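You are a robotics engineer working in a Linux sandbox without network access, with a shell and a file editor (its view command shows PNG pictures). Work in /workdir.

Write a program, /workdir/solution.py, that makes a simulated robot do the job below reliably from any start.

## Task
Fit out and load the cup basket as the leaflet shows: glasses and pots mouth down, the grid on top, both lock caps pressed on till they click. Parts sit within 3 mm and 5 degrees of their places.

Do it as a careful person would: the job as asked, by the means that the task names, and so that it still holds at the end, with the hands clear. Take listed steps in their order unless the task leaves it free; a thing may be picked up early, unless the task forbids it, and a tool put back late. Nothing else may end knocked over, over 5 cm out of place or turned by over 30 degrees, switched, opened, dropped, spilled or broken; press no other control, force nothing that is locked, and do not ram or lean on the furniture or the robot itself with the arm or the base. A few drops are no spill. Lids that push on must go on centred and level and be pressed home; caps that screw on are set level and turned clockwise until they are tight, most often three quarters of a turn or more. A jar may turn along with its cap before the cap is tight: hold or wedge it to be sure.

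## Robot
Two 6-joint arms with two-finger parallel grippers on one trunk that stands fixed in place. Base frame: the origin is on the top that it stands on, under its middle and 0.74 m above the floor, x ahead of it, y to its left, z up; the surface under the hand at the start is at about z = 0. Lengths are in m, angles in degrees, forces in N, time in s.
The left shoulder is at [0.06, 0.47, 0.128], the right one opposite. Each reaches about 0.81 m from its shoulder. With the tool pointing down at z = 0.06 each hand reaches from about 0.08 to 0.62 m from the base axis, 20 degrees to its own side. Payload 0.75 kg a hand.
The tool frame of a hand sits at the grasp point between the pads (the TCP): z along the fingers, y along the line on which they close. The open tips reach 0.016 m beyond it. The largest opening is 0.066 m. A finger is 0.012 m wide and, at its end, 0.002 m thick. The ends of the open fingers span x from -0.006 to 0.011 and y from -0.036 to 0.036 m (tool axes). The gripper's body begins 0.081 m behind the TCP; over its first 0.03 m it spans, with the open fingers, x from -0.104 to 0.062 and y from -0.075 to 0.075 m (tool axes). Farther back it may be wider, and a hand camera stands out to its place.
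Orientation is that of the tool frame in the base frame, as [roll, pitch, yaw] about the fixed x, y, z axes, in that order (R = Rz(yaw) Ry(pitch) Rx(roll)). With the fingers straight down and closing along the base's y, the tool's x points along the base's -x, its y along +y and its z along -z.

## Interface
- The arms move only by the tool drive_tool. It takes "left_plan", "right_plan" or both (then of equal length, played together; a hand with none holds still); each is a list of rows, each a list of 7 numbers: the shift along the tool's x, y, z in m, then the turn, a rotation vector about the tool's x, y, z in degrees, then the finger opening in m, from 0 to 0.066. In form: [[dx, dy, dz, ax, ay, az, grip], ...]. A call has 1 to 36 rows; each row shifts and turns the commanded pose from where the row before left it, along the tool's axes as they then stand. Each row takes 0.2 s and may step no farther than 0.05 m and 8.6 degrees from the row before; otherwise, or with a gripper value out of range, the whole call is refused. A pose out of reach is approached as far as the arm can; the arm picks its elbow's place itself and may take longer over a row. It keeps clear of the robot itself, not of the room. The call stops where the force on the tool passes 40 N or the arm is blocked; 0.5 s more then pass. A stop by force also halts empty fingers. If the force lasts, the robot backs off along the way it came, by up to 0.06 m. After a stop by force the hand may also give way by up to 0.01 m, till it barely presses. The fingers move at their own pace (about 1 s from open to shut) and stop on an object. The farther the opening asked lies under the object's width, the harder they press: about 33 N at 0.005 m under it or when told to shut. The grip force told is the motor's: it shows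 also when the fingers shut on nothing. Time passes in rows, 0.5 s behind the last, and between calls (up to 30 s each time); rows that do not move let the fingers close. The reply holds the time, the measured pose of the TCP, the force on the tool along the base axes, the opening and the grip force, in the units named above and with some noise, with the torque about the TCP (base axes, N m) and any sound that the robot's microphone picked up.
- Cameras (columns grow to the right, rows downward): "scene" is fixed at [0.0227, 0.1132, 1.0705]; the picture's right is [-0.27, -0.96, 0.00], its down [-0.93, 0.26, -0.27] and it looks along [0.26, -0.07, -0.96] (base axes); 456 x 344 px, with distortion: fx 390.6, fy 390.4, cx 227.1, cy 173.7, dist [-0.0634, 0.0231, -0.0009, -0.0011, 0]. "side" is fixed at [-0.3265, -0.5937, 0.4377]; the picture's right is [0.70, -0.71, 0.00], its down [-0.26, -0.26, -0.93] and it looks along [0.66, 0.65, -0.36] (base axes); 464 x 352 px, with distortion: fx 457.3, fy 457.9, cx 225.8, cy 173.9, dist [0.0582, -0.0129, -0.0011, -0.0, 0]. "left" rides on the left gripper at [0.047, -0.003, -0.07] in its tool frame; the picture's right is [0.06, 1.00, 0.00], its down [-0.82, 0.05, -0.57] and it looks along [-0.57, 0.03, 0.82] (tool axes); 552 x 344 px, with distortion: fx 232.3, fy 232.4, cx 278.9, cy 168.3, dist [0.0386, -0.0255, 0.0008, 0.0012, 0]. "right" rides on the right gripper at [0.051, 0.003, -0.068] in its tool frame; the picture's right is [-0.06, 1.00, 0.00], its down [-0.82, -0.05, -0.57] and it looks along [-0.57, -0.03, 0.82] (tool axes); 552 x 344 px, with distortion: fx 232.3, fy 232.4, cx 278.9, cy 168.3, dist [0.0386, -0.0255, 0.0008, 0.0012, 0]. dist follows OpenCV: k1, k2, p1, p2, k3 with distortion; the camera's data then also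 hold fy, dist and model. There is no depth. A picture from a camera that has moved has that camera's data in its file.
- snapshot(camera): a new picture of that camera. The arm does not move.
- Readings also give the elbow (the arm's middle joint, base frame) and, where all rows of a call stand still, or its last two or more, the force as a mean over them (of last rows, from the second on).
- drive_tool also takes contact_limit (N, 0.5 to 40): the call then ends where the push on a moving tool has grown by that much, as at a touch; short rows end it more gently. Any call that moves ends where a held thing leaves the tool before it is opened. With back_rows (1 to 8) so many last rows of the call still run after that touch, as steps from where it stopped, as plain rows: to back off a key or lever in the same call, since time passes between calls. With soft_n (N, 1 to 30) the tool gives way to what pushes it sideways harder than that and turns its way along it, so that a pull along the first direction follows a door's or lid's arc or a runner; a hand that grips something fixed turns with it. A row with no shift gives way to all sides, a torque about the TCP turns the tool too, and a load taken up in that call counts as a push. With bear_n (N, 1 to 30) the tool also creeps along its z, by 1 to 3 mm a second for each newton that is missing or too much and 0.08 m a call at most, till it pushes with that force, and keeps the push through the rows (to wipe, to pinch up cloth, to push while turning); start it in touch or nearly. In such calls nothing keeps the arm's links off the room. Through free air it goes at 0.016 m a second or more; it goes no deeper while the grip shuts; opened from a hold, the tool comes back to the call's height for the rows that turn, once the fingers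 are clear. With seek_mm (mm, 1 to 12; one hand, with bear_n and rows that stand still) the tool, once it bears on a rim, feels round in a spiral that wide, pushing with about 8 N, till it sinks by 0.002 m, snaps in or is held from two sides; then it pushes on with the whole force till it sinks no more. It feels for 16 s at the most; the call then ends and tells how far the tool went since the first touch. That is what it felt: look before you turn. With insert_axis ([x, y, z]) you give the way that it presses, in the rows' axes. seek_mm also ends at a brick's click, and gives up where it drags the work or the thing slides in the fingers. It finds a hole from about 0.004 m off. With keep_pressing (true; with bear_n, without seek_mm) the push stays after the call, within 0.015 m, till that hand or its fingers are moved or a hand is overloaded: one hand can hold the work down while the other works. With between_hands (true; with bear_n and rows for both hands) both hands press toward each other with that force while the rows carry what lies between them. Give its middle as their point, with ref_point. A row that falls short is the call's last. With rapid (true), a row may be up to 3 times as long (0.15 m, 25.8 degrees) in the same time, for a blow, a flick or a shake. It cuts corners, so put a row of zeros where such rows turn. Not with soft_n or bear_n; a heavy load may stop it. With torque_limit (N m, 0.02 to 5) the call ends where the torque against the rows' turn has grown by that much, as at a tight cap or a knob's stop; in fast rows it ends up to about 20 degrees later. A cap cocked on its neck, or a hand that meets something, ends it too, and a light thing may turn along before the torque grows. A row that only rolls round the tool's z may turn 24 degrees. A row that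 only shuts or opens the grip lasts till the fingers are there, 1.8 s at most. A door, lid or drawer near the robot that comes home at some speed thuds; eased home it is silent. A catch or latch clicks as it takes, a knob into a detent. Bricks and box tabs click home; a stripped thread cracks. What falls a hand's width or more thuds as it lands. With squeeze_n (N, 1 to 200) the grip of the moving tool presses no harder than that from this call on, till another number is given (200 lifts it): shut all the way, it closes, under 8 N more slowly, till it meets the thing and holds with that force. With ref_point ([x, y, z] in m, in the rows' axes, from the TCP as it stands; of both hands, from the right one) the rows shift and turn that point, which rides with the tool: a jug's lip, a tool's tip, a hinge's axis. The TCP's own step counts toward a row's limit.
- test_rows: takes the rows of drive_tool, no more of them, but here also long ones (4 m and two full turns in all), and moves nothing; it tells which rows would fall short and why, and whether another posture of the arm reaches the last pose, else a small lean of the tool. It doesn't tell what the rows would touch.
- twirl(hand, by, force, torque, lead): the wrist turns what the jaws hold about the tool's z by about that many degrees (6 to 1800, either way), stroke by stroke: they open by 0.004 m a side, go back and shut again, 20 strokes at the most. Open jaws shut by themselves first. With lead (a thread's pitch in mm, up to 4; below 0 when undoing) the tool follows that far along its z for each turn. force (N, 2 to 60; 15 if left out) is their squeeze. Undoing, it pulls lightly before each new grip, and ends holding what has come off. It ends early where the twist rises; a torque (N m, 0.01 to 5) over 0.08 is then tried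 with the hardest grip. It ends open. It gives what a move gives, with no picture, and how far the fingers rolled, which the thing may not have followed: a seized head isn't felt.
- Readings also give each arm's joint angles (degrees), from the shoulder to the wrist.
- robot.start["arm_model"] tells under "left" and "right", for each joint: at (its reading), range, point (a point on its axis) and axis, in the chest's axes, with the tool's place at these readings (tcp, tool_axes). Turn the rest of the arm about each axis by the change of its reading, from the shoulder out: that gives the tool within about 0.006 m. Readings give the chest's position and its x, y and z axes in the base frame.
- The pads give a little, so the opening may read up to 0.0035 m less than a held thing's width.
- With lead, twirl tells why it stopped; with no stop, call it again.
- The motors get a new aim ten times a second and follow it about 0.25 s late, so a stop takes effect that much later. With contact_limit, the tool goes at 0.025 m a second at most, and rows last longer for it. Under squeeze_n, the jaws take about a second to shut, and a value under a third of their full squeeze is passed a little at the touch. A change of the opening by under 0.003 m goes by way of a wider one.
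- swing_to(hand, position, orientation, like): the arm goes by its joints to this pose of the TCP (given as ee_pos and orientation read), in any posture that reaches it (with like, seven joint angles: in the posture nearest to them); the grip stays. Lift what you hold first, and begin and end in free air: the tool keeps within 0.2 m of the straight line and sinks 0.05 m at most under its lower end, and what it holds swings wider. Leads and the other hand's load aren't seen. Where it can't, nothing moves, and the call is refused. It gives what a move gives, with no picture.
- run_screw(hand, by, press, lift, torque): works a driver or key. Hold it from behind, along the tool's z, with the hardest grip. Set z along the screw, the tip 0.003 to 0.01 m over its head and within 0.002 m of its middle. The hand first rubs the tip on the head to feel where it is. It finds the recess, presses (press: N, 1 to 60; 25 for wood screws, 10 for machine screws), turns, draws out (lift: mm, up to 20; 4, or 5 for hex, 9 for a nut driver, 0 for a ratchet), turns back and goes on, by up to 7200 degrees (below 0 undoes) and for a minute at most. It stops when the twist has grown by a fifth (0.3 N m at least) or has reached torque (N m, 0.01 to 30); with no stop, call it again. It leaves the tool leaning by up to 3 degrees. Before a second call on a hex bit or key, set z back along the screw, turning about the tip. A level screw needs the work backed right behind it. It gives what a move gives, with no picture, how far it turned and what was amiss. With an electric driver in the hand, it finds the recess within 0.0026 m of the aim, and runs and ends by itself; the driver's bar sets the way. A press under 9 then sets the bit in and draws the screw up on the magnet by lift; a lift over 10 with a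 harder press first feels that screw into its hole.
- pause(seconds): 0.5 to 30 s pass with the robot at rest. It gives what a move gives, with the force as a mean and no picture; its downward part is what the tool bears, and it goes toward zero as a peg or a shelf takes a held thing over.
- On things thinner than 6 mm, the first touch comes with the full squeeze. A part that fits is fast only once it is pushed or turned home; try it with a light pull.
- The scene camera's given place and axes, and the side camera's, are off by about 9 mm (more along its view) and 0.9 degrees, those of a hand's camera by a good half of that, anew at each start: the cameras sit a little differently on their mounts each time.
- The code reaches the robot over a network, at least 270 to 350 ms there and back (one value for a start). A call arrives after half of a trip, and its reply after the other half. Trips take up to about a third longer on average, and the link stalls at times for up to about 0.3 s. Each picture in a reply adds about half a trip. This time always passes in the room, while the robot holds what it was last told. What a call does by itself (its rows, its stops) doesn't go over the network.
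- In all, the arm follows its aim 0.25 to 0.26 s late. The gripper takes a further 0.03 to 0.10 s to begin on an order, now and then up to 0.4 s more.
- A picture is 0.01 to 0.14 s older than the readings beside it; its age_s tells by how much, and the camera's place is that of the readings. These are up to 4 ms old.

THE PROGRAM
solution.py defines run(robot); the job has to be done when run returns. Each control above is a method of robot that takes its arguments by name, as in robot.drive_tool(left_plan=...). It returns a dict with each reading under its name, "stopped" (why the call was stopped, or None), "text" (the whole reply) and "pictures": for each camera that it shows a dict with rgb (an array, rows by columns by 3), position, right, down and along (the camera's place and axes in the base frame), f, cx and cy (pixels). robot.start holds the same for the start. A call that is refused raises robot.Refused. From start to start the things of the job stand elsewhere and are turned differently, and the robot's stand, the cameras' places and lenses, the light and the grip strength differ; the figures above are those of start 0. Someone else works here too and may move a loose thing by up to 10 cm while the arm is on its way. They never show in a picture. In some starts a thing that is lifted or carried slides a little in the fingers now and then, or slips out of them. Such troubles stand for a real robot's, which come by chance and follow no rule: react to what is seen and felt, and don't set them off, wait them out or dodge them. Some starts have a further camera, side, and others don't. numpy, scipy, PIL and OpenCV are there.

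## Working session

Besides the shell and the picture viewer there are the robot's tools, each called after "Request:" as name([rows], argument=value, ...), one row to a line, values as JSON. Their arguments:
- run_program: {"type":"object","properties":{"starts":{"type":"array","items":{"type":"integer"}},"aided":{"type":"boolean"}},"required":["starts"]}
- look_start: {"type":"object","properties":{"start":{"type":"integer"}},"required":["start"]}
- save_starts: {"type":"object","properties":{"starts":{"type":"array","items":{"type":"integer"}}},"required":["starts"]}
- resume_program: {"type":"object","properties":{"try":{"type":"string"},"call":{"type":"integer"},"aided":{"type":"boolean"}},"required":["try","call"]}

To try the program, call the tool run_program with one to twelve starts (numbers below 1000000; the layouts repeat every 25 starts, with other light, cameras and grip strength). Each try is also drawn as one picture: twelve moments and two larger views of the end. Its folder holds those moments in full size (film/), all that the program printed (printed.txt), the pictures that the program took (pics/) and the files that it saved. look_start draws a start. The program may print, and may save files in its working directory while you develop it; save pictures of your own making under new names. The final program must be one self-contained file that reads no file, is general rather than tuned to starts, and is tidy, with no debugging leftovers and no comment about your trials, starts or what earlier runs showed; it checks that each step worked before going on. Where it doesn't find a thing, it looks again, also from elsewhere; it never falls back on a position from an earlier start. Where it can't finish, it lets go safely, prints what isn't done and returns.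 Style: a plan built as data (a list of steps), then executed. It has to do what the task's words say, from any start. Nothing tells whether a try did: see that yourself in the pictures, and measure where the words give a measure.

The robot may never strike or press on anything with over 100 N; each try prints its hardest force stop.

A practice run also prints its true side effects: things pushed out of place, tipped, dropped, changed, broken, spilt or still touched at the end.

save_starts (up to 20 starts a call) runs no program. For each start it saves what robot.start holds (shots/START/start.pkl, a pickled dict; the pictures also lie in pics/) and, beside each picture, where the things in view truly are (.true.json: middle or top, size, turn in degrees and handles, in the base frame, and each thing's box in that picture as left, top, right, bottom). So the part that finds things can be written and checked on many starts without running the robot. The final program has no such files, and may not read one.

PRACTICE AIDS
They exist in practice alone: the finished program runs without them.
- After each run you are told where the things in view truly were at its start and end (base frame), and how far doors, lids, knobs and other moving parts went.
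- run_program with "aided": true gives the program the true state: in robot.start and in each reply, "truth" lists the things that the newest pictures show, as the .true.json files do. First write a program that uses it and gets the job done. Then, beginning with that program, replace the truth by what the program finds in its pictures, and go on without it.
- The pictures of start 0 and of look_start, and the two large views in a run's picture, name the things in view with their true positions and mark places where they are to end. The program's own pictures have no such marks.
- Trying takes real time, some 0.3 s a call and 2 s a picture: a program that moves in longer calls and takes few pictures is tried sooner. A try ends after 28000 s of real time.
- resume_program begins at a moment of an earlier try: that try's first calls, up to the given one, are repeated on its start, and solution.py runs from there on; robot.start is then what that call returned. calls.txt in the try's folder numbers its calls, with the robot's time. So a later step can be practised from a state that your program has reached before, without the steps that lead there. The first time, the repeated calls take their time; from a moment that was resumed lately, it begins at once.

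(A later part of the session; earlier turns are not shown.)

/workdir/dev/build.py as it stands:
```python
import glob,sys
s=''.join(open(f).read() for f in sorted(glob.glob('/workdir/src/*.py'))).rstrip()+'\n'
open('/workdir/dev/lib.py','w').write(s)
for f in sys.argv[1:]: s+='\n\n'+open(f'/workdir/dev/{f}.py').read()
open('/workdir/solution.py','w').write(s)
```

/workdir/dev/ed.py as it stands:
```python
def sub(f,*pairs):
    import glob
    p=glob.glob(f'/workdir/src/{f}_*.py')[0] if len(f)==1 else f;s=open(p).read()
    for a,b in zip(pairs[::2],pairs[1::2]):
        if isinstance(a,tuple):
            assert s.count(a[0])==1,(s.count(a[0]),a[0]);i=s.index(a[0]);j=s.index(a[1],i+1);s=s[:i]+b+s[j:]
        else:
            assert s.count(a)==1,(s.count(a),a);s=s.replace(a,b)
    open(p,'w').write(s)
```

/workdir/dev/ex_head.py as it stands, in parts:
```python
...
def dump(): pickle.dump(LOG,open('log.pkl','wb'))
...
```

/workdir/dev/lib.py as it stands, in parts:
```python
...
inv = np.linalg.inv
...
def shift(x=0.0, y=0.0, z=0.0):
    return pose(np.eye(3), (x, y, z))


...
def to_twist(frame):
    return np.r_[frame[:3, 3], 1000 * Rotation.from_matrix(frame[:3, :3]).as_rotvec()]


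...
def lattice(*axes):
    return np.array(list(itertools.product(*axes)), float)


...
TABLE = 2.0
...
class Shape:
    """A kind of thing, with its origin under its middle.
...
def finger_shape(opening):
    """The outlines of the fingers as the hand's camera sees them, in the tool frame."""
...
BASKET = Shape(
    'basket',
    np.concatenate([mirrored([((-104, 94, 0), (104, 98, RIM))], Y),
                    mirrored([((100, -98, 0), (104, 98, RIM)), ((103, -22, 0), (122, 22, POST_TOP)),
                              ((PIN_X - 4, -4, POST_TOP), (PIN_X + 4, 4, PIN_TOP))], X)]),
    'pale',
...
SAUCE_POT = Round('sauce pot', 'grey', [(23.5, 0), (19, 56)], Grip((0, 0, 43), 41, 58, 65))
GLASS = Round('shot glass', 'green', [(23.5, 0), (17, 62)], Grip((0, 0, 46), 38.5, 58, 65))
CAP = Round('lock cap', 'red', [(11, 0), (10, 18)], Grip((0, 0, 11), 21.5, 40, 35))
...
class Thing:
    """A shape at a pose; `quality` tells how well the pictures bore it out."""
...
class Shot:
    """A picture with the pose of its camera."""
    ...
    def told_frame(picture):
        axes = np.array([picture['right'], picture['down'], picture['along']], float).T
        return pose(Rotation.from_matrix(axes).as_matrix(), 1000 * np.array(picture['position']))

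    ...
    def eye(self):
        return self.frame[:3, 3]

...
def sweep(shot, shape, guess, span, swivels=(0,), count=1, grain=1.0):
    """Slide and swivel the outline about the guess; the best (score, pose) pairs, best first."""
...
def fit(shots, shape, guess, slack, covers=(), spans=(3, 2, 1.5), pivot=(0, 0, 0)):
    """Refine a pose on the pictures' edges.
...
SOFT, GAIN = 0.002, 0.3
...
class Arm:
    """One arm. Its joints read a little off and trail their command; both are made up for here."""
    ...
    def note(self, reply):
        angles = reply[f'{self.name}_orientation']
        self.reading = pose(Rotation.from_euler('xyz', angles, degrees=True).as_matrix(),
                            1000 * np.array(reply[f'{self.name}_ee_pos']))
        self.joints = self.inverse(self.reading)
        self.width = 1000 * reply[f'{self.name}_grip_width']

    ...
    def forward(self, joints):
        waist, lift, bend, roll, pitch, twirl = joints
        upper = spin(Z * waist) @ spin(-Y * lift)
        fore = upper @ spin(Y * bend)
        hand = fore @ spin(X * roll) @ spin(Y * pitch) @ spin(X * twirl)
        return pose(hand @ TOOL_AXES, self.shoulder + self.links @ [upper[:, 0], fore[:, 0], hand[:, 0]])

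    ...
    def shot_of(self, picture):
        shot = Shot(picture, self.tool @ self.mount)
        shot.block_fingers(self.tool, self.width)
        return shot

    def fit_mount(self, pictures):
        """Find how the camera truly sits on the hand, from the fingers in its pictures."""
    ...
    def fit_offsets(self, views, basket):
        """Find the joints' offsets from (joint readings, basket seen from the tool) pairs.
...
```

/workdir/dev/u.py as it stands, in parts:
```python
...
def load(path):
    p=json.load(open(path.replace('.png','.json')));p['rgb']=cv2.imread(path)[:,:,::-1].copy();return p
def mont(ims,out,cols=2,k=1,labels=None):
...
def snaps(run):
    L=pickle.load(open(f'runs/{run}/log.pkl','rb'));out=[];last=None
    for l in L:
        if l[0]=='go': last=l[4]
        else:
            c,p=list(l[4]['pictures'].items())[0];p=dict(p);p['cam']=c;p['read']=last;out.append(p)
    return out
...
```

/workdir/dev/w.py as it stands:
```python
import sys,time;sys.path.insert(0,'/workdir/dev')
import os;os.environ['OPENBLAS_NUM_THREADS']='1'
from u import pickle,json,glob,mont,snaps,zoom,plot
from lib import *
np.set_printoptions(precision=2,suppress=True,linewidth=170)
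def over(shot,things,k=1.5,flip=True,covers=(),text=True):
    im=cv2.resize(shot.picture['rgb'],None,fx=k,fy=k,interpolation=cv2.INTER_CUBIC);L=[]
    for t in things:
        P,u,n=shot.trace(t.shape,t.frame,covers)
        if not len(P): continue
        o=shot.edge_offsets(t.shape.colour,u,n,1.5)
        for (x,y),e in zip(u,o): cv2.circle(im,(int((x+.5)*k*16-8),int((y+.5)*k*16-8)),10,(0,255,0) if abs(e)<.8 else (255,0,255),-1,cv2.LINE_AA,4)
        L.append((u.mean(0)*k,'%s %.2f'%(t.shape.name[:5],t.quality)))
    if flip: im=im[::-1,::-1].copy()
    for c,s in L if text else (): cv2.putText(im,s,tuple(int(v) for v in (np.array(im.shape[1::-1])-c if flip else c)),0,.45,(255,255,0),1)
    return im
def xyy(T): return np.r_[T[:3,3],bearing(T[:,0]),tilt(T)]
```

View /workdir/start0/pics/000_scene.png

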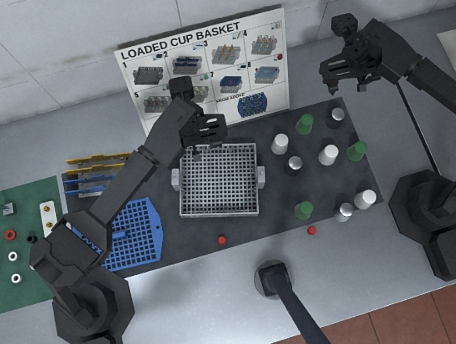

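View /workdir/start0/pics/000_left.png

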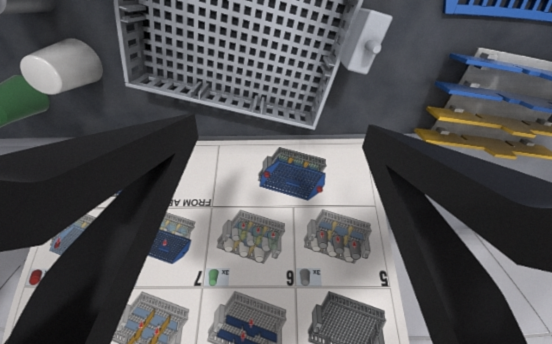

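```bash
cd /workdir && ls runs | tr '\n' ' '; ls v | tr '\n' ' ' | head -c 3000; echo; cat dev/u.py; ls runs/006_start10 runs/006_start10/pics 2>/dev/null| head -80; ls shots | tr '\n' ' '; cat dev/ex_head.py
```

```text
001_start0 003_start0 004_start10 005_start10 005_start35 005_start60 006_start0 006_start1 006_start12 006_start13 006_start14 006_start16 006_start2 006_start3 006_start4 006_start5 006_start7 006_start9 007_start13 007_start7 008_start7 009_start3 010_start11 010_start16 010_start3 010_start7 011_start11 011_start3 011_start7 012_start11 012_start3 012_start7 013_start7 014_start0 014_start1 014_start11 014_start2 014_start3 014_start7 015_start7 a.png b.png c.png ma.png mb.png 
import pickle,cv2,numpy as np,json,glob,os
from scipy.spatial.transform import Rotation as Rot
np.set_printoptions(precision=4,suppress=True,linewidth=160)
def K(p): return np.array([[p['f'],0,p['cx']],[0,p.get('fy',p['f']),p['cy']],[0,0,1.]])
def Rc(p): return np.array([p['right'],p['down'],p['along']],float).T
def ray(p,uv):
    x=cv2.undistortPoints(np.array(uv,float).reshape(-1,1,2),K(p),np.array(p['dist'],float)).reshape(-1,2)
    d=np.c_[x,np.ones(len(x))]@Rc(p).T
    return d/np.linalg.norm(d,axis=1)[:,None]
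def tri(obs):
    A=np.zeros((3,3));b=np.zeros(3)
    for p,uv in obs:
        d=ray(p,uv)[0];M=np.eye(3)-np.outer(d,d);A+=M;b+=M@np.array(p['position'])
    return np.linalg.solve(A,b)
def load(path):
    p=json.load(open(path.replace('.png','.json')));p['rgb']=cv2.imread(path)[:,:,::-1].copy();return p
def mont(ims,out,cols=2,k=1,labels=None):
    ims=[cv2.resize(i,None,fx=k,fy=k,interpolation=cv2.INTER_CUBIC if k>1 else cv2.INTER_AREA) for i in ims]
    h=max(i.shape[0] for i in ims);w=max(i.shape[1] for i in ims)
    o=np.zeros((h*((len(ims)+cols-1)//cols),w*cols,3),np.uint8)
    for n,i in enumerate(ims):
        i=np.ascontiguousarray(i)
        if i.ndim==2:i=np.dstack([i]*3)
        if labels: cv2.putText(i,str(labels[n]),(4,18),0,0.6,(255,255,0),2)
        o[n//cols*h:n//cols*h+i.shape[0],n%cols*w:n%cols*w+i.shape[1]]=i
    cv2.imwrite(out,o[:,:,::-1])
def snaps(run):
    L=pickle.load(open(f'runs/{run}/log.pkl','rb'));out=[];last=None
    for l in L:
        if l[0]=='go': last=l[4]
        else:
            c,p=list(l[4]['pictures'].items())[0];p=dict(p);p['cam']=c;p['read']=last;out.append(p)
    return out
def zoom(im,x0,y0,w,h,k,tick=10):
    c=cv2.resize(np.ascontiguousarray(im[y0:y0+h,x0:x0+w]),None,fx=k,fy=k,interpolation=cv2.INTER_CUBIC)
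    for x in range(-(-x0//tick)*tick,x0+w,tick):
        X=int((x-x0+.5)*k);cv2.line(c,(X,0),(X,6),(255,0,0));
        if x%(2*tick)==0:cv2.putText(c,str(x),(X-12,18),0,0.4,(255,0,0))
    for y in range(-(-y0//tick)*tick,y0+h,tick):
        Y=int((y-y0+.5)*k);cv2.line(c,(0,Y),(6,Y),(255,0,0))
        if y%(2*tick)==0:cv2.putText(c,str(y),(8,Y+4),0,0.4,(255,0,0))
    return c
def plot(series,w=300,h=280,line=False,st=None):
    im=np.full((h,w,3),255,np.uint8);X=np.concatenate([s[0] for s in series]);Y=np.concatenate([s[1] for s in series]);cols=[(200,0,0),(0,140,0),(0,0,220),(200,130,0),(150,0,150),(0,150,150)]
    f=lambda x,y:(int(25+(x-X.min())/(np.ptp(X)+1e-9)*(w-35)),int(h-15-(y-Y.min())/(np.ptp(Y)+1e-9)*(h-25)))
    def tk(v):
        s=10**np.floor(np.log10(np.ptp(v)/2+1e-9));s*=1 if np.ptp(v)/s<8 else 2 if np.ptp(v)/s<15 else 5
        return np.arange(np.ceil(v.min()/s)*s,v.max(),s)
    for x in tk(X): u=f(x,0)[0];cv2.line(im,(u,0),(u,h),(220,)*3);cv2.putText(im,'%g'%round(x,4),(u-8,h-3),0,.33,(0,0,0))
    for y in tk(Y): v=f(0,y)[1];cv2.line(im,(0,v),(w,v),(220,)*3);cv2.putText(im,'%g'%round(y,4),(0,v+3),0,.33,(0,0,0))
    for k,(x,y) in enumerate(series):
        pts=[f(a,b) for a,b in zip(x,y)]
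        for q in pts: cv2.circle(im,q,2,cols[k%6],-1)
        if line: cv2.polylines(im,[np.array(pts,np.int32)],False,cols[k%6])
    return im
0 1 10 11 12 13 14 15 16 17 18 19 2 3 4 5 6 7 8 9 import numpy as np, pickle, time, os
from scipy.spatial.transform import Rotation as Rot
np.set_printoptions(precision=4,suppress=True,linewidth=160)
DOWN=np.array([[-1.,0,0],[0,1,0],[0,0,-1]])
def ori(yaw=0,pitch=0,roll=0):
    # pitch>0: fingers swing forward (camera looks more ahead)
    return Rot.from_euler('z',yaw,degrees=True).as_matrix()@Rot.from_euler('y',-pitch,degrees=True).as_matrix()@Rot.from_euler('x',roll,degrees=True).as_matrix()@DOWN
LOG=[];VERB=False
class Arm:
    def __init__(s,robot,name):
        s.r=robot;s.n=name;s.read(robot.start);s.cp=s.p.copy();s.cR=s.R.copy();s.g=0.066
    def read(s,d):
        s.d=d;s.p=np.array(d[s.n+'_ee_pos']);s.R=Rot.from_euler('xyz',d[s.n+'_orientation'],degrees=True).as_matrix()
    def go(s,p,R=None,g=None,step=0.03,still=0,**kw):
        p=np.array(p,float);R=s.cR if R is None else R
        if g is not None:s.g=g
        rv=Rot.from_matrix(s.cR.T@R).as_rotvec()
        n=int(max(1,np.ceil(np.linalg.norm(p-s.cp)/step),np.ceil(np.degrees(np.linalg.norm(rv))/7)))
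        rows=[];Rk=s.cR
        for i in range(n):
            rows.append([*map(float,Rk.T@(p-s.cp)/n),*map(float,np.degrees(rv/n)),s.g]);Rk=Rk@Rot.from_rotvec(rv/n).as_matrix()
        rows+=[[0,0,0,0,0,0,s.g]]*still
        t=time.time()
        d=s.r.drive_tool(**{s.n+'_plan':rows},**kw);s.read(d);s.cp=p;s.cR=R
        if VERB:print(s.n,'t',d['time'],'cmd',p,'err mm',(s.p-p)*1000,'deg',np.degrees(Rot.from_matrix(s.R@R.T).as_rotvec()).round(2),'F',d[s.n+'_force'],'M',d[s.n+'_moment'],'g',d[s.n+'_grip_width'],d[s.n+'_grip_force'],d['stopped'],list(d.get('pictures',{})),round(time.time()-t,1))
        LOG.append(('go',s.n,p,R,d))
        return d
    def snap(s,cam=None):
        d=s.r.snapshot(camera=cam or s.n);LOG.append(('snap',s.n,s.cp,s.cR,d));return d
    def cam_at(s,c,R):
        return s.go(np.array(c)-R@np.array([0.049,0,-0.069]),R)
def dump(): pickle.dump(LOG,open('log.pkl','wb'))
SH={'left':np.array([0.06,0.47,0.128]),'right':np.array([0.06,-0.47,0.128])}
def reach(n,p,R): return np.linalg.norm(np.array(p)-R[:,2]*0.2-SH[n])
def view(A,target,dist,yaw,pitch,roll=0,off=0):
    # camera looks at target; off = degrees the target lies toward the picture's top (free of fingers)
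    R=ori(yaw,pitch,roll);a=np.radians(35-off)
    d=R@np.array([-np.sin(a),0,np.cos(a)])
    p=np.array(target)-d*dist-R@np.array([0.049,0,-0.069])
    if reach(A.n,p,R)>0.598: print('skip',target,dist,yaw,pitch,reach(A.n,p,R));return
    A.go(p,R);A.snap()
```

```bash
cd /workdir && ./py -c "
from ed import sub
sub('d','SOFT, GAIN = 0.002, 0.3\n','','/ SOFT)','/ 0.0015)','GAIN * ','0.35 * ')
" && python3 dev/build.py && cat > dev/t_mount.py <<'E'
from w import *
M=pickle.load(open('dev/mounts.pkl','rb'));print(type(M),list(M)[:3] if isinstance(M,dict) else M[0])
ims=[]
for s in (0,1,2,3,4,5,7,9,12,13,14,16):
    st=pickle.load(open(f'shots/{s}/start.pkl','rb'))
    class R: start=st
    S=snaps(f'006_start{s}')
    for name,k in (('left',1),('right',2)):
        A=Arm(R,name);p=st['pictures'][name];A.mount=inv(A.reading)@Shot.told_frame(p);m0=A.mount
        t=time.time()
        try: A.fit_mount([p,S[k]])
        except Trouble as e: print(e)
        m1=A.mount;A.mount=m0
        try: A.fit_mount([S[3 if k==1 else 18],S[4 if k==1 else 19]])
        except Trouble as e: print(e)
        f=fit([Shot(p,m1)],finger_shape(66),np.eye(4),[.01]*6)
        print(s,name,to_twist(inv(m0)@m1),to_twist(inv(m1)@A.mount),round(f.quality,2),round(time.time()-t,2))
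        if s<2: ims.append(over(Shot(p,m1),[f],1.3))
mont(ims,'v/a.png',2)
E
./py dev/t_mount.py
```

```text
<class 'dict'> [('005_start10', 'left'), ('005_start10', 'right'), ('005_start35', 'left')]
0 left [-1.24  0.51  4.45 -6.98  4.77 -3.98] [ 0.02  0.05 -0.06  0.2  -0.3  -0.07] 0.98 0.27
0 right [-1.79  9.7  -1.18  3.63  0.5  -0.93] [-0.02  0.06 -0.11  0.39  0.61  0.74] 0.97 0.2
1 left [-1.08  3.78  3.4   2.59 -2.09  2.04] [ 0.02 -0.02  0.02 -0.21 -0.21  0.08] 0.95 0.24
1 right [ 1.92  0.11  3.97  2.12 -1.77 -2.87] [ 0.06 -0.   -0.02 -0.05 -0.64 -0.05] 0.95 0.2
2 left [ 1.8  -1.05  2.94 -0.42 -2.11  0.31] [-0.11  0.06 -0.03  1.03  0.96 -0.29] 0.95 0.22
2 right [-0.07  5.15  4.88 -2.74 -7.37  2.11] [ 0.06 -0.02 -0.02 -0.14 -0.54 -0.08] 0.95 0.21
3 left [-3.33 -0.3   3.02  2.38  6.12 -4.51] [-0.23  0.01 -0.05 -0.08  2.36  0.03] 0.88 0.2
3 right [-1.5   3.82  3.18  7.33 -4.29  1.55] [ 0.05 -0.06 -0.   -0.79 -0.42 -0.06] 0.96 0.2
4 left [  2.08  -2.48 -10.08   3.13   0.38   2.17] [-0.08 -0.07  0.04 -0.68  0.72 -0.19] 0.95 0.22
4 right [ 1.34  3.7  -8.22  4.22 -0.97 -1.86] [ 0.02 -0.04  0.03 -0.35 -0.19  0.04] 0.98 0.23
5 left [  1.11   0.9   -0.83 -13.92   7.24  -0.2 ] [ 0.   -0.03 -0.09 -1.22 -0.39 -0.32] 0.88 0.22
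5 right [ 3.16  0.1   9.13 -7.37  0.14 -5.47] [ 0.1   0.03 -0.06  0.01 -0.72  0.48] 0.98 0.2
7 left [ -1.35   0.79  14.86 -18.56  -3.8    5.75] [-0.08  0.03 -0.    0.67  1.    0.17] 0.93 0.21
7 right [ 1.12 -0.93 -2.67 -5.68 -2.51  8.02] [ 0.1  -0.   -0.04 -0.06 -0.92  0.49] 0.96 0.2
9 left [-1.72 -4.6   3.01 -4.73  4.56 -1.52] [-0.05  0.02 -0.02  0.26  0.55 -0.06] 0.94 0.22
9 right [  1.17  -1.58   5.68   3.75 -11.95   0.29] [ 0.06 -0.    0.01  0.07 -0.56  0.09] 0.94 0.2
12 left [ 1.08 -5.53 -5.15  5.61  7.44  1.64] [-0.17 -0.03 -0.08 -0.43  1.61 -0.23] 0.95 0.25
12 right [-4.63 -1.85 -1.9  -7.38 -3.49 -3.5 ] [ 0.13 -0.03 -0.04 -0.47 -1.3   0.13] 1.0 0.21
13 left [ 0.19  0.82  1.77 -0.1  -1.99  0.64] [-0.22 -0.01 -0.02 -0.12  2.11 -0.52] 0.88 0.23
13 right [ 4.49  4.8   1.26 -1.66  0.46 -7.48] [ 0.07 -0.02  0.   -0.26 -0.64 -0.15] 0.91 0.23
14 left [ 4.35  3.13  5.84 -3.76  2.37  7.06] [-0.04  0.   -0.03 -0.07  0.38 -0.04] 0.95 0.22
14 right [-4.08 -2.44 -1.83  0.62 -3.72  8.93] [ 0.02 -0.01 -0.04 -0.34 -0.09  0.1 ] 0.94 0.2
16 left [ 3.09 -0.2  -8.2  -4.95  1.89 -2.56] [-0.23 -0.08 -0.08 -1.47  2.02 -0.04] 0.88 0.21
16 right [-0.15 -3.49  0.97  0.   -5.08  3.07] [ 0.13 -0.04 -0.02 -0.56 -1.25 -0.03] 0.99 0.2
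```

View /workdir/v/a.png

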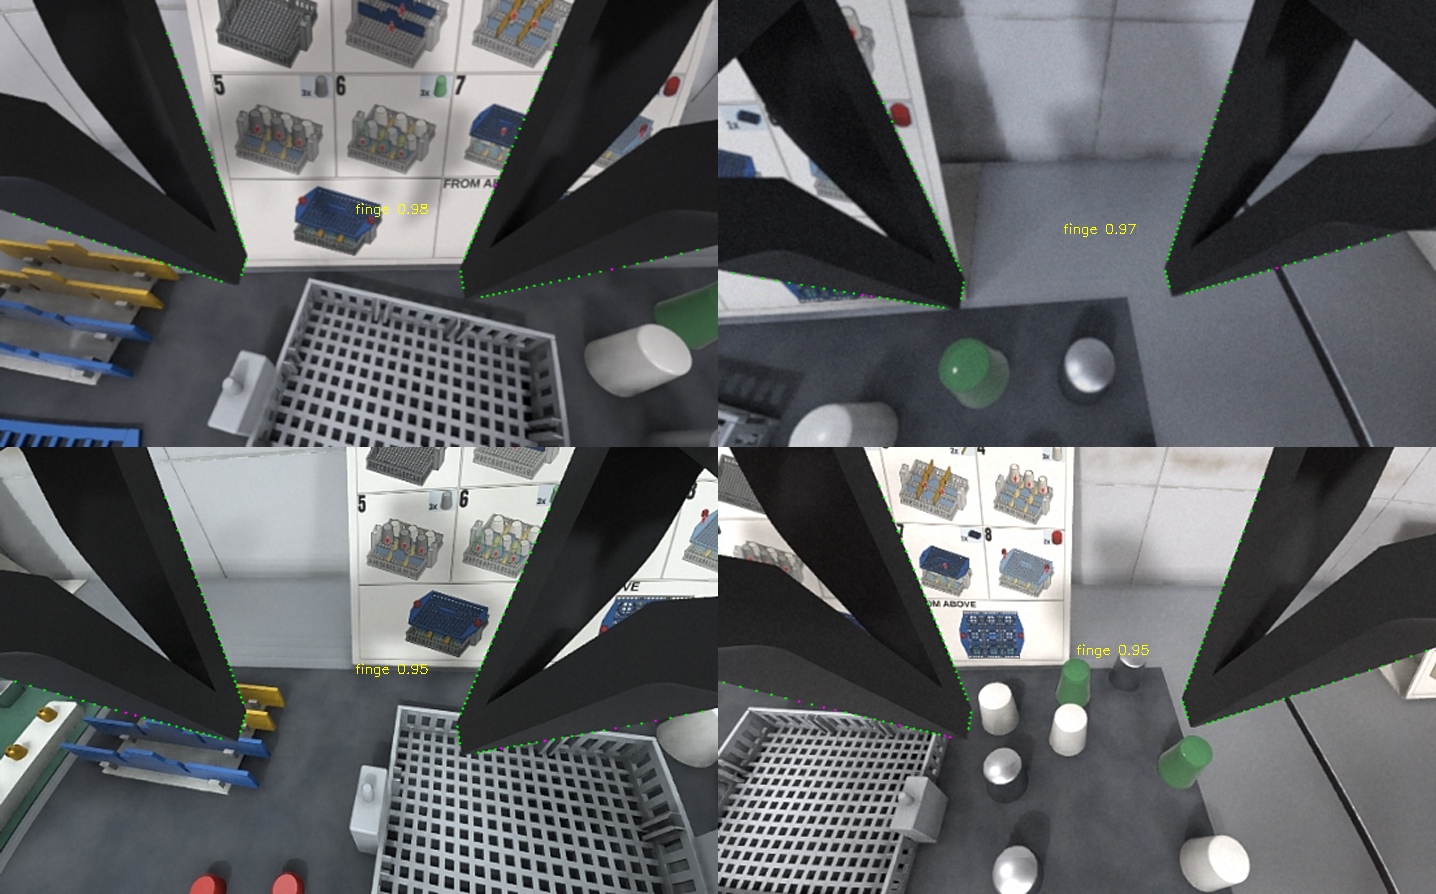

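```bash
cd /workdir && cat > dev/t_v.py <<'E'
from w import *
S=snaps('006_start2')
print(len(S),[p['cam'] for p in S])
mont([p['rgb'][::-1,::-1] if p['cam']!='scene' else p['rgb'] for p in S[:24]],'v/a.png',4,0.7,list(range(24)))
E
./py dev/t_v.py
```

```text
33 ['scene', 'left', 'right', 'left', 'left', 'left', 'left', 'left', 'left', 'left', 'left', 'left', 'left', 'left', 'left', 'left', 'left', 'left', 'right', 'right', 'right', 'right', 'right', 'right', 'right', 'right', 'right', 'right', 'right', 'right', 'right', 'right', 'right']
```

View /workdir/v/a.png

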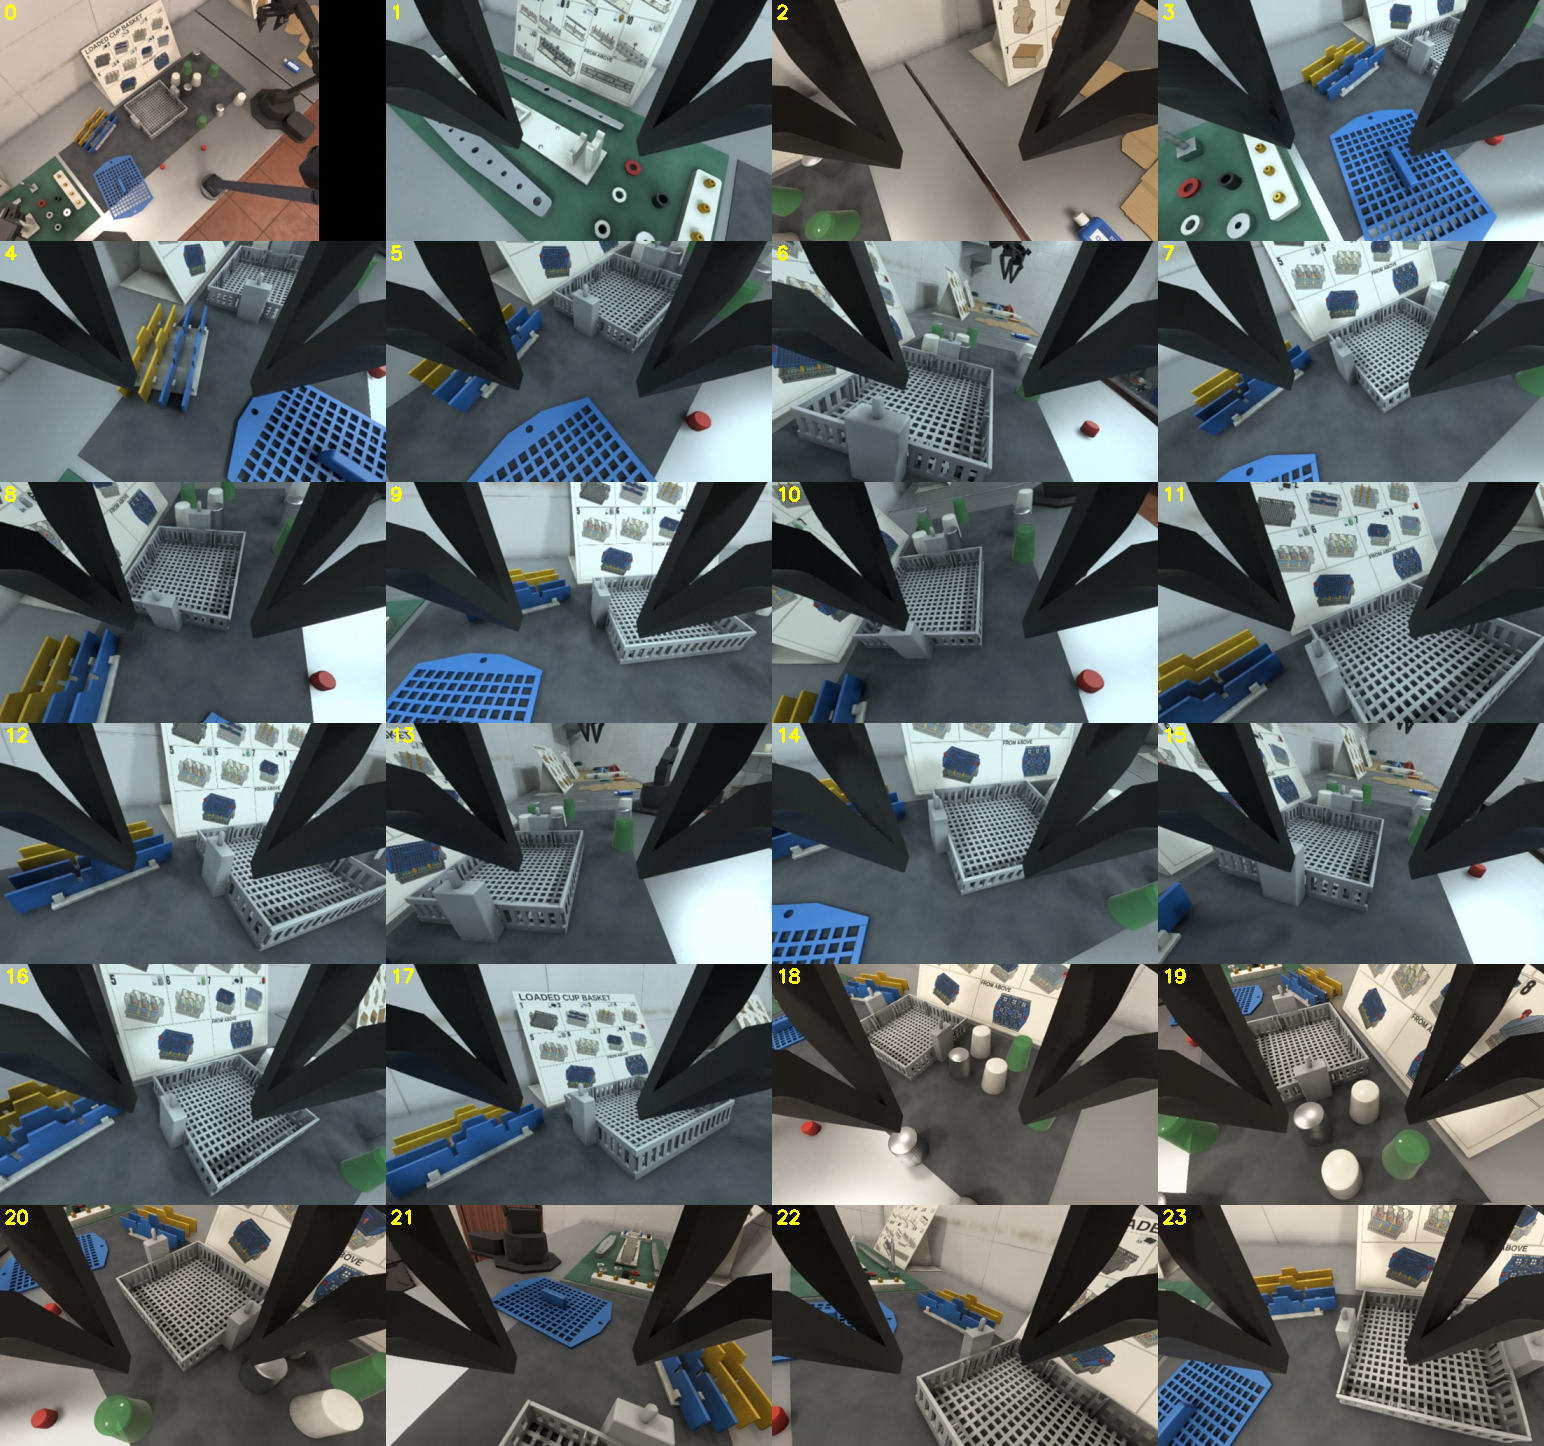

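```bash
cd /workdir && cat > dev/t_cal.py <<'E'
from w import *
RIMS=Shape('basket',BASKET.boxes,'pale',BASKET.outline)
def refine(shot,frame,slack):
    rough=fit([shot],RIMS,frame,slack,spans=(6,4,3,2))
    return fit([shot],BASKET,rough.frame,slack,spans=(2,1.5,1.5))
def sight(A,pic,basket,wide):
    best=None;c=[]
    base=A.offsets.copy()
    shot=A.shot_of(pic);frame0=shot.frame
    steps=(0,-.05,.05,-.1,.1) if wide else (0,)
    for r,p in lattice(steps,steps):
        tool=A.forward(A.joints+base+(0,0,0,r,p,0));shot.frame=tool@A.mount
        sc,fr=sweep(shot,BASKET,basket,60,range(-12,13,2),grain=1.5)[0]
        c.append((sc,frame0@inv(shot.frame)@fr))
    shot.frame=frame0
    c.sort(key=lambda x:-x[0])
    return max((refine(shot,fr,(10,10,10,50,50,50)) for _,fr in c[:4]),key=lambda t:t.quality),shot
OUT={}
for s in (0,1,2,3,4,5,7,9,12,13,14,16):
    st=pickle.load(open(f'shots/{s}/start.pkl','rb'))
    class R: start=st
    S=snaps(f'006_start{s}')
    sc=Shot(S[0]);basket=fit([sc],BASKET,sweep(sc,BASKET,shift(340,0,TABLE),200,range(0,180,2))[0][1],(3,3,.1,1,1,30)).frame
    for name,k in (('left',1),('right',2)):
        A=Arm(R,name);p=st['pictures'][name];A.mount=inv(A.reading)@Shot.told_frame(p)
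        A.fit_mount([p,S[k]]);views=[];q=[];t=time.time();b=basket
        for i in range(7,18) if k==1 else range(22,33):
            A.note(S[i]['read'])
            f,shot=sight(A,S[i],b,not views)
            q.append(f.quality)
            if f.quality>.7:
                views.append((A.joints,inv(A.tool)@f.frame));b,mis=A.fit_offsets(views,b)
        print(s,name,np.array(q),(A.offsets*1000).round(0),xyy(b)-xyy(basket),round(mis,2),round(time.time()-t,1))
        OUT[s,name]=(A.mount,A.offsets,b)
pickle.dump(OUT,open('dev/cal.pkl','wb'))
E
./py dev/t_cal.py
```

```text
0 left [0.99 0.97 0.97 0.98 0.79 0.97 0.96 0.99 0.96 0.99 0.94] [  0.  -3.   2.  13. -41.  75.] [12.25  1.7   0.01 -0.31  0.  ] 0.64 2.2
0 right [0.75 0.98 0.99 0.97 0.99 0.96 0.33 0.97 0.96 0.96 0.96] [  0.   9.  23. -23.  22.  40.] [-1.38 -3.58  0.   -0.85  0.  ] 8.51 2.3
1 left [0.42 0.35 0.31 0.54 0.45 0.27 0.34 0.33 0.41 0.25 0.32] [0. 0. 0. 0. 0. 0.] [0. 0. 0. 0. 0.] 8.51 14.0
1 right [0.98 0.98 0.99 0.99 0.99 0.94 0.98 0.98 0.95 0.98 0.94] [ -0.  -6.  -2. -70.  18.  28.] [-62.68  11.34  -0.01  -2.84   0.  ] 0.62 2.1
2 left [0.33 0.95 0.91 0.96 0.93 0.91 0.91 0.94 0.93 0.97 0.89] [ -0.  -1.   3.  25. -14. -63.] [19.13  9.51 -0.    0.15  0.  ] 0.68 3.4
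2 right [0.94 0.96 0.95 0.97 0.95 0.92 0.97 0.97 0.96 0.96 0.97] [-0.  3.  3. 43. 17. -7.] [ 3.48 11.33 -0.01  0.26  0.  ] 0.66 2.1
3 left [0.95 0.97 0.95 0.95 0.94 0.94 0.91 0.95 0.94 0.98 0.93] [ -0.  -1.  -1. -30. -41.  36.] [-27.08  -0.05  -0.09   0.22   0.  ] 0.76 2.2
3 right [0.95 0.97 0.95 0.96 0.95 0.94 0.95 0.94 0.98 0.94 0.98] [  -0.  -12.    1. -112.  -29.   18.] [ -7.99 -10.58  -0.02  -1.23   0.  ] 0.9 2.4
4 left [0.97 0.98 0.98 0.98 0.98 0.98 0.97 0.97 0.98 0.98 0.96] [ 0. -2. -7.  6. 41.  2.] [-8.23 -1.5   0.01  0.2   0.  ] 0.72 2.2
4 right [0.95 0.98 0.95 0.96 0.96 0.96 0.96 0.95 0.96 0.97 0.98] [ 0. -3. -0. -6.  4.  1.] [-2.73 -4.45 -0.   -0.52  0.  ] 0.75 2.3
5 left [0.97 0.95 0.97 0.97 0.98 0.97 0.97 0.97 0.94 0.97 0.97] [ -0.   1.  -1.  -6. -35.  54.] [12.18 13.41  0.02 -0.45  0.  ] 0.51 2.1
5 right [0.96 0.98 0.27 0.98 0.99 0.93 0.98 0.98 0.97 0.97 0.93] [  0.   0.  -0.   5. -32.  20.] [11.93 14.29  0.02 -0.6   0.  ] 0.68 2.3
7 left [0.94 0.96 0.93 0.95 0.93 0.95 0.93 0.94 0.93 0.96 0.92] [  0.   0. -12. -75. -11. -44.] [ -6.41 -26.51  -0.04  -0.68   0.  ] 0.9 2.4
7 right [0.92 0.94 0.93 0.94 0.93 0.89 0.95 0.96 0.97 0.95 0.97] [  0.  -1.   3. -54. -58.  78.] [ 17.33 -23.86  -0.02  -1.02   0.  ] 0.62 2.2
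9 left [0.95 0.98 0.94 0.98 0.97 0.93 0.94 0.95 0.96 0.98 0.91] [  0.  -1.  -2. -17. -26.  19.] [ 4.56 -8.55 -0.    0.53  0.  ] 0.64 2.1
9 right [0.94 0.96 0.94 0.96 0.94 0.94 0.93 0.93 0.97 0.96 0.98] [ -0.  -4.   4. -20. -38.  41.] [10.66 -8.86 -0.    0.26  0.  ] 0.62 2.4
12 left [0.96 0.95 0.96 0.95 0.96 0.96 0.93 0.95 0.91 0.98 0.93] [  0.  -1.   2.  31. -12.  29.] [22.57 -3.62 -0.02  0.16  0.  ] 0.7 2.4
12 right [0.96 0.97 0.97 0.98 0.97 0.97 0.98 0.97 0.97 0.97 0.98] [ -0.   3.   4.  45.   5. -36.] [ 6.8  -2.38 -0.01 -0.06  0.  ] 0.7 2.3
13 left [0.95 0.96 0.95 0.97 0.97 0.97 0.94 0.96 0.93 0.98 0.92] [  0.  -8.  -3.  70. -30. -61.] [40.3   3.03 -0.03  0.67  0.  ] 0.56 2.2
13 right [0.93 0.98 0.94 0.49 0.96 0.95 0.96 0.95 0.97 0.95 0.98] [ -0.  -6.  -7.  14.  27. -16.] [19.59 -4.44 -0.02 -0.45  0.  ] 0.61 2.1
14 left [0.98 0.96 0.96 0.98 0.96 0.97 0.98 0.97 0.95 0.98 0.98] [ -0.  -5.  -0.  17. -26. -16.] [-19.01 -10.12  -0.01   0.22   0.  ] 0.48 2.1
14 right [0.94 0.97 0.98 0.97 0.99 0.95 0.97 0.98 0.97 0.97 0.95] [  0.  -4.  -2.  -5. -14. -28.] [-23.17 -12.88  -0.01  -0.29   0.  ] 0.8 2.0
16 left [0.95 0.98 0.94 0.96 0.95 0.95 0.91 0.95 0.94 0.97 0.93] [ -0.   1.   3. -11.  10. -21.] [-10.46   5.08  -0.01   0.89   0.  ] 0.55 1.9
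16 right [0.95 0.97 0.95 0.94 0.94 0.95 0.94 0.94 0.96 0.95 0.97] [  0.  -0.   3. -32.  20. -33.] [-5.96  1.67 -0.    0.11  0.  ] 0.53 2.0
```

```bash
cd /workdir && cat >> dev/w.py <<'E'
def shots006(s,idx):
    st=pickle.load(open(f'shots/{s}/start.pkl','rb'));C=pickle.load(open('dev/cal.pkl','rb'))
    class R: start=st
    S=snaps(f'006_start{s}');out=[]
    for i in idx:
        A=Arm(R,S[i]['cam']);A.mount,A.offsets,b=C[s,A.name];A.note(S[i]['read']);sh=A.shot_of(S[i]);sh.basket=Thing(BASKET,b);sh.arm=A;out.append(sh)
    return out
E
cat > dev/t_det.py <<'E'
from w import *
import sys
ims=[]
for s in (0,2,3,7,13,16):
    for sh in shots006(s,[19,20]):
        d=sh.frame[:3,2]-0.2*sh.frame[:3,1];c=sh.eye-d*sh.eye[2]/d[2]
        T=[];t=time.time()
        for shape,n in ((SAUCE_POT,10),(GLASS,5),(CAP,4)):
            L=[]
            for sc,fr in sweep(sh,shape,shift(c[0],c[1],TABLE),230,count=n):
                f=fit([sh],shape,fr,(4,4,1,1,1,1))
                L.append((sc,f.quality))
                if sc>.25: T.append(f)
            print(s,shape.name,' '.join('%.2f/%.2f'%x for x in L))
        print(time.time()-t)
        ims.append(over(sh,T,1.0))
mont(ims,'v/a.png',3)
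E
./py dev/t_det.py
```

```text
0 sauce pot 0.89/0.75 0.85/0.58 0.50/0.35 0.37/0.38 0.35/0.41 0.30/0.36 0.27/0.25 0.26/0.20 0.26/0.22 0.26/0.29
0 shot glass 0.50/0.75 0.22/0.25 0.08/0.09 0.08/0.11 0.08/0.10
0 lock cap 0.27/0.20 0.21/0.20 0.12/0.00 0.10/0.00
0.18976855278015137
0 sauce pot 0.87/0.90 0.69/0.52 0.62/0.60 0.40/0.72 0.39/0.36 0.38/0.42 0.35/0.34 0.34/0.35 0.34/0.48 0.32/0.29
0 shot glass 0.52/0.26 0.29/0.41 0.20/0.26 0.17/0.39 0.10/0.10
0 lock cap 0.27/0.23 0.26/0.21 0.11/0.00 0.10/0.00
0.19332647323608398
2 sauce pot 0.93/0.74 0.90/0.84 0.87/0.78 0.53/0.34 0.35/0.70 0.35/0.51 0.34/0.55 0.33/0.32 0.33/0.63 0.32/0.41
2 shot glass 0.84/0.72 0.49/0.32 0.23/0.22 0.09/0.11 0.09/0.10
2 lock cap 0.31/0.28 0.25/0.57 0.13/0.00 0.07/0.00
0.17053985595703125
2 sauce pot 0.88/0.80 0.50/0.44 0.49/0.26 0.46/0.48 0.42/0.91 0.39/0.57 0.37/0.42 0.35/0.44 0.34/0.48 0.34/0.48
2 shot glass 0.86/0.79 0.53/0.17 0.28/0.18 0.10/0.11 0.10/0.11
2 lock cap 0.85/0.68 0.07/0.07 0.07/0.00 0.05/0.00
0.17598247528076172
3 sauce pot 0.88/0.91 0.49/0.40 0.45/0.58 0.43/0.32 0.41/0.33 0.39/0.34 0.36/0.43 0.35/0.42 0.34/0.52 0.31/0.57
3 shot glass 0.76/0.71 0.63/0.87 0.43/0.26 0.09/0.24 0.08/0.09
3 lock cap 0.27/0.23 0.25/0.19 0.07/0.00 0.07/0.00
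0.17102336883544922
3 sauce pot 0.89/0.63 0.87/0.89 0.87/0.98 0.47/0.32 0.46/0.32 0.38/0.49 0.38/0.54 0.37/0.41 0.36/0.45 0.34/0.43
3 shot glass 0.41/0.31 0.20/0.21 0.10/0.12 0.09/0.20 0.09/0.12
3 lock cap 0.09/0.00 0.08/0.00 0.07/0.00 0.06/0.00
0.1654491424560547
7 sauce pot 0.89/0.87 0.55/0.61 0.46/0.47 0.44/0.35 0.44/0.49 0.41/0.59 0.38/0.65 0.35/0.41 0.31/0.29 0.30/0.52
7 shot glass 0.80/0.67 0.48/0.22 0.33/0.12 0.13/0.33 0.11/0.04
7 lock cap 0.29/0.28 0.28/0.21 0.09/0.00 0.09/0.00
0.15645670890808105
7 sauce pot 0.88/0.82 0.49/0.36 0.43/0.40 0.41/0.42 0.38/0.29 0.36/0.34 0.34/0.30 0.31/0.15 0.31/0.46 0.31/0.41
7 shot glass 0.84/0.80 0.68/0.51 0.55/0.22 0.11/0.12 0.09/0.10
7 lock cap 0.84/0.64 0.10/0.00 0.07/0.00 0.06/0.00
0.16149592399597168
13 sauce pot 0.87/0.95 0.84/0.88 0.52/0.79 0.48/0.48 0.45/0.40 0.45/0.37 0.43/0.77 0.42/0.60 0.37/0.45 0.34/0.42
13 shot glass 0.71/0.53 0.46/0.24 0.34/0.71 0.08/0.11 0.06/0.00
13 lock cap 0.82/0.57 0.76/0.64 0.43/0.43 0.32/0.37
0.1672534942626953
13 sauce pot 0.89/0.67 0.88/0.87 0.70/0.81 0.55/0.86 0.45/0.48 0.43/0.50 0.36/0.39 0.34/0.36 0.34/0.47 0.30/0.43
13 shot glass 0.83/0.82 0.12/0.22 0.11/0.06 0.10/0.12 0.08/0.11
13 lock cap 0.76/0.95 0.52/0.40 0.30/0.48 0.10/0.00
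0.1630077362060547
16 sauce pot 0.86/0.95 0.86/0.79 0.82/0.72 0.50/0.81 0.46/0.36 0.44/0.37 0.42/0.36 0.38/0.33 0.37/0.34 0.37/0.63
16 shot glass 0.84/0.75 0.69/0.62 0.46/0.29 0.07/0.09 0.05/0.00
16 lock cap 0.26/0.22 0.25/0.23 0.18/0.10 0.18/0.07
0.16547298431396484
16 sauce pot 0.86/0.78 0.79/0.97 0.67/0.84 0.45/0.29 0.45/0.34 0.41/0.48 0.39/0.41 0.39/0.59 0.37/0.53 0.36/0.74
16 shot glass 0.77/0.72 0.73/0.68 0.44/0.26 0.27/0.18 0.19/0.18
16 lock cap 0.82/0.58 0.13/0.03 0.10/0.00 0.09/0.00
0.16873860359191895
```

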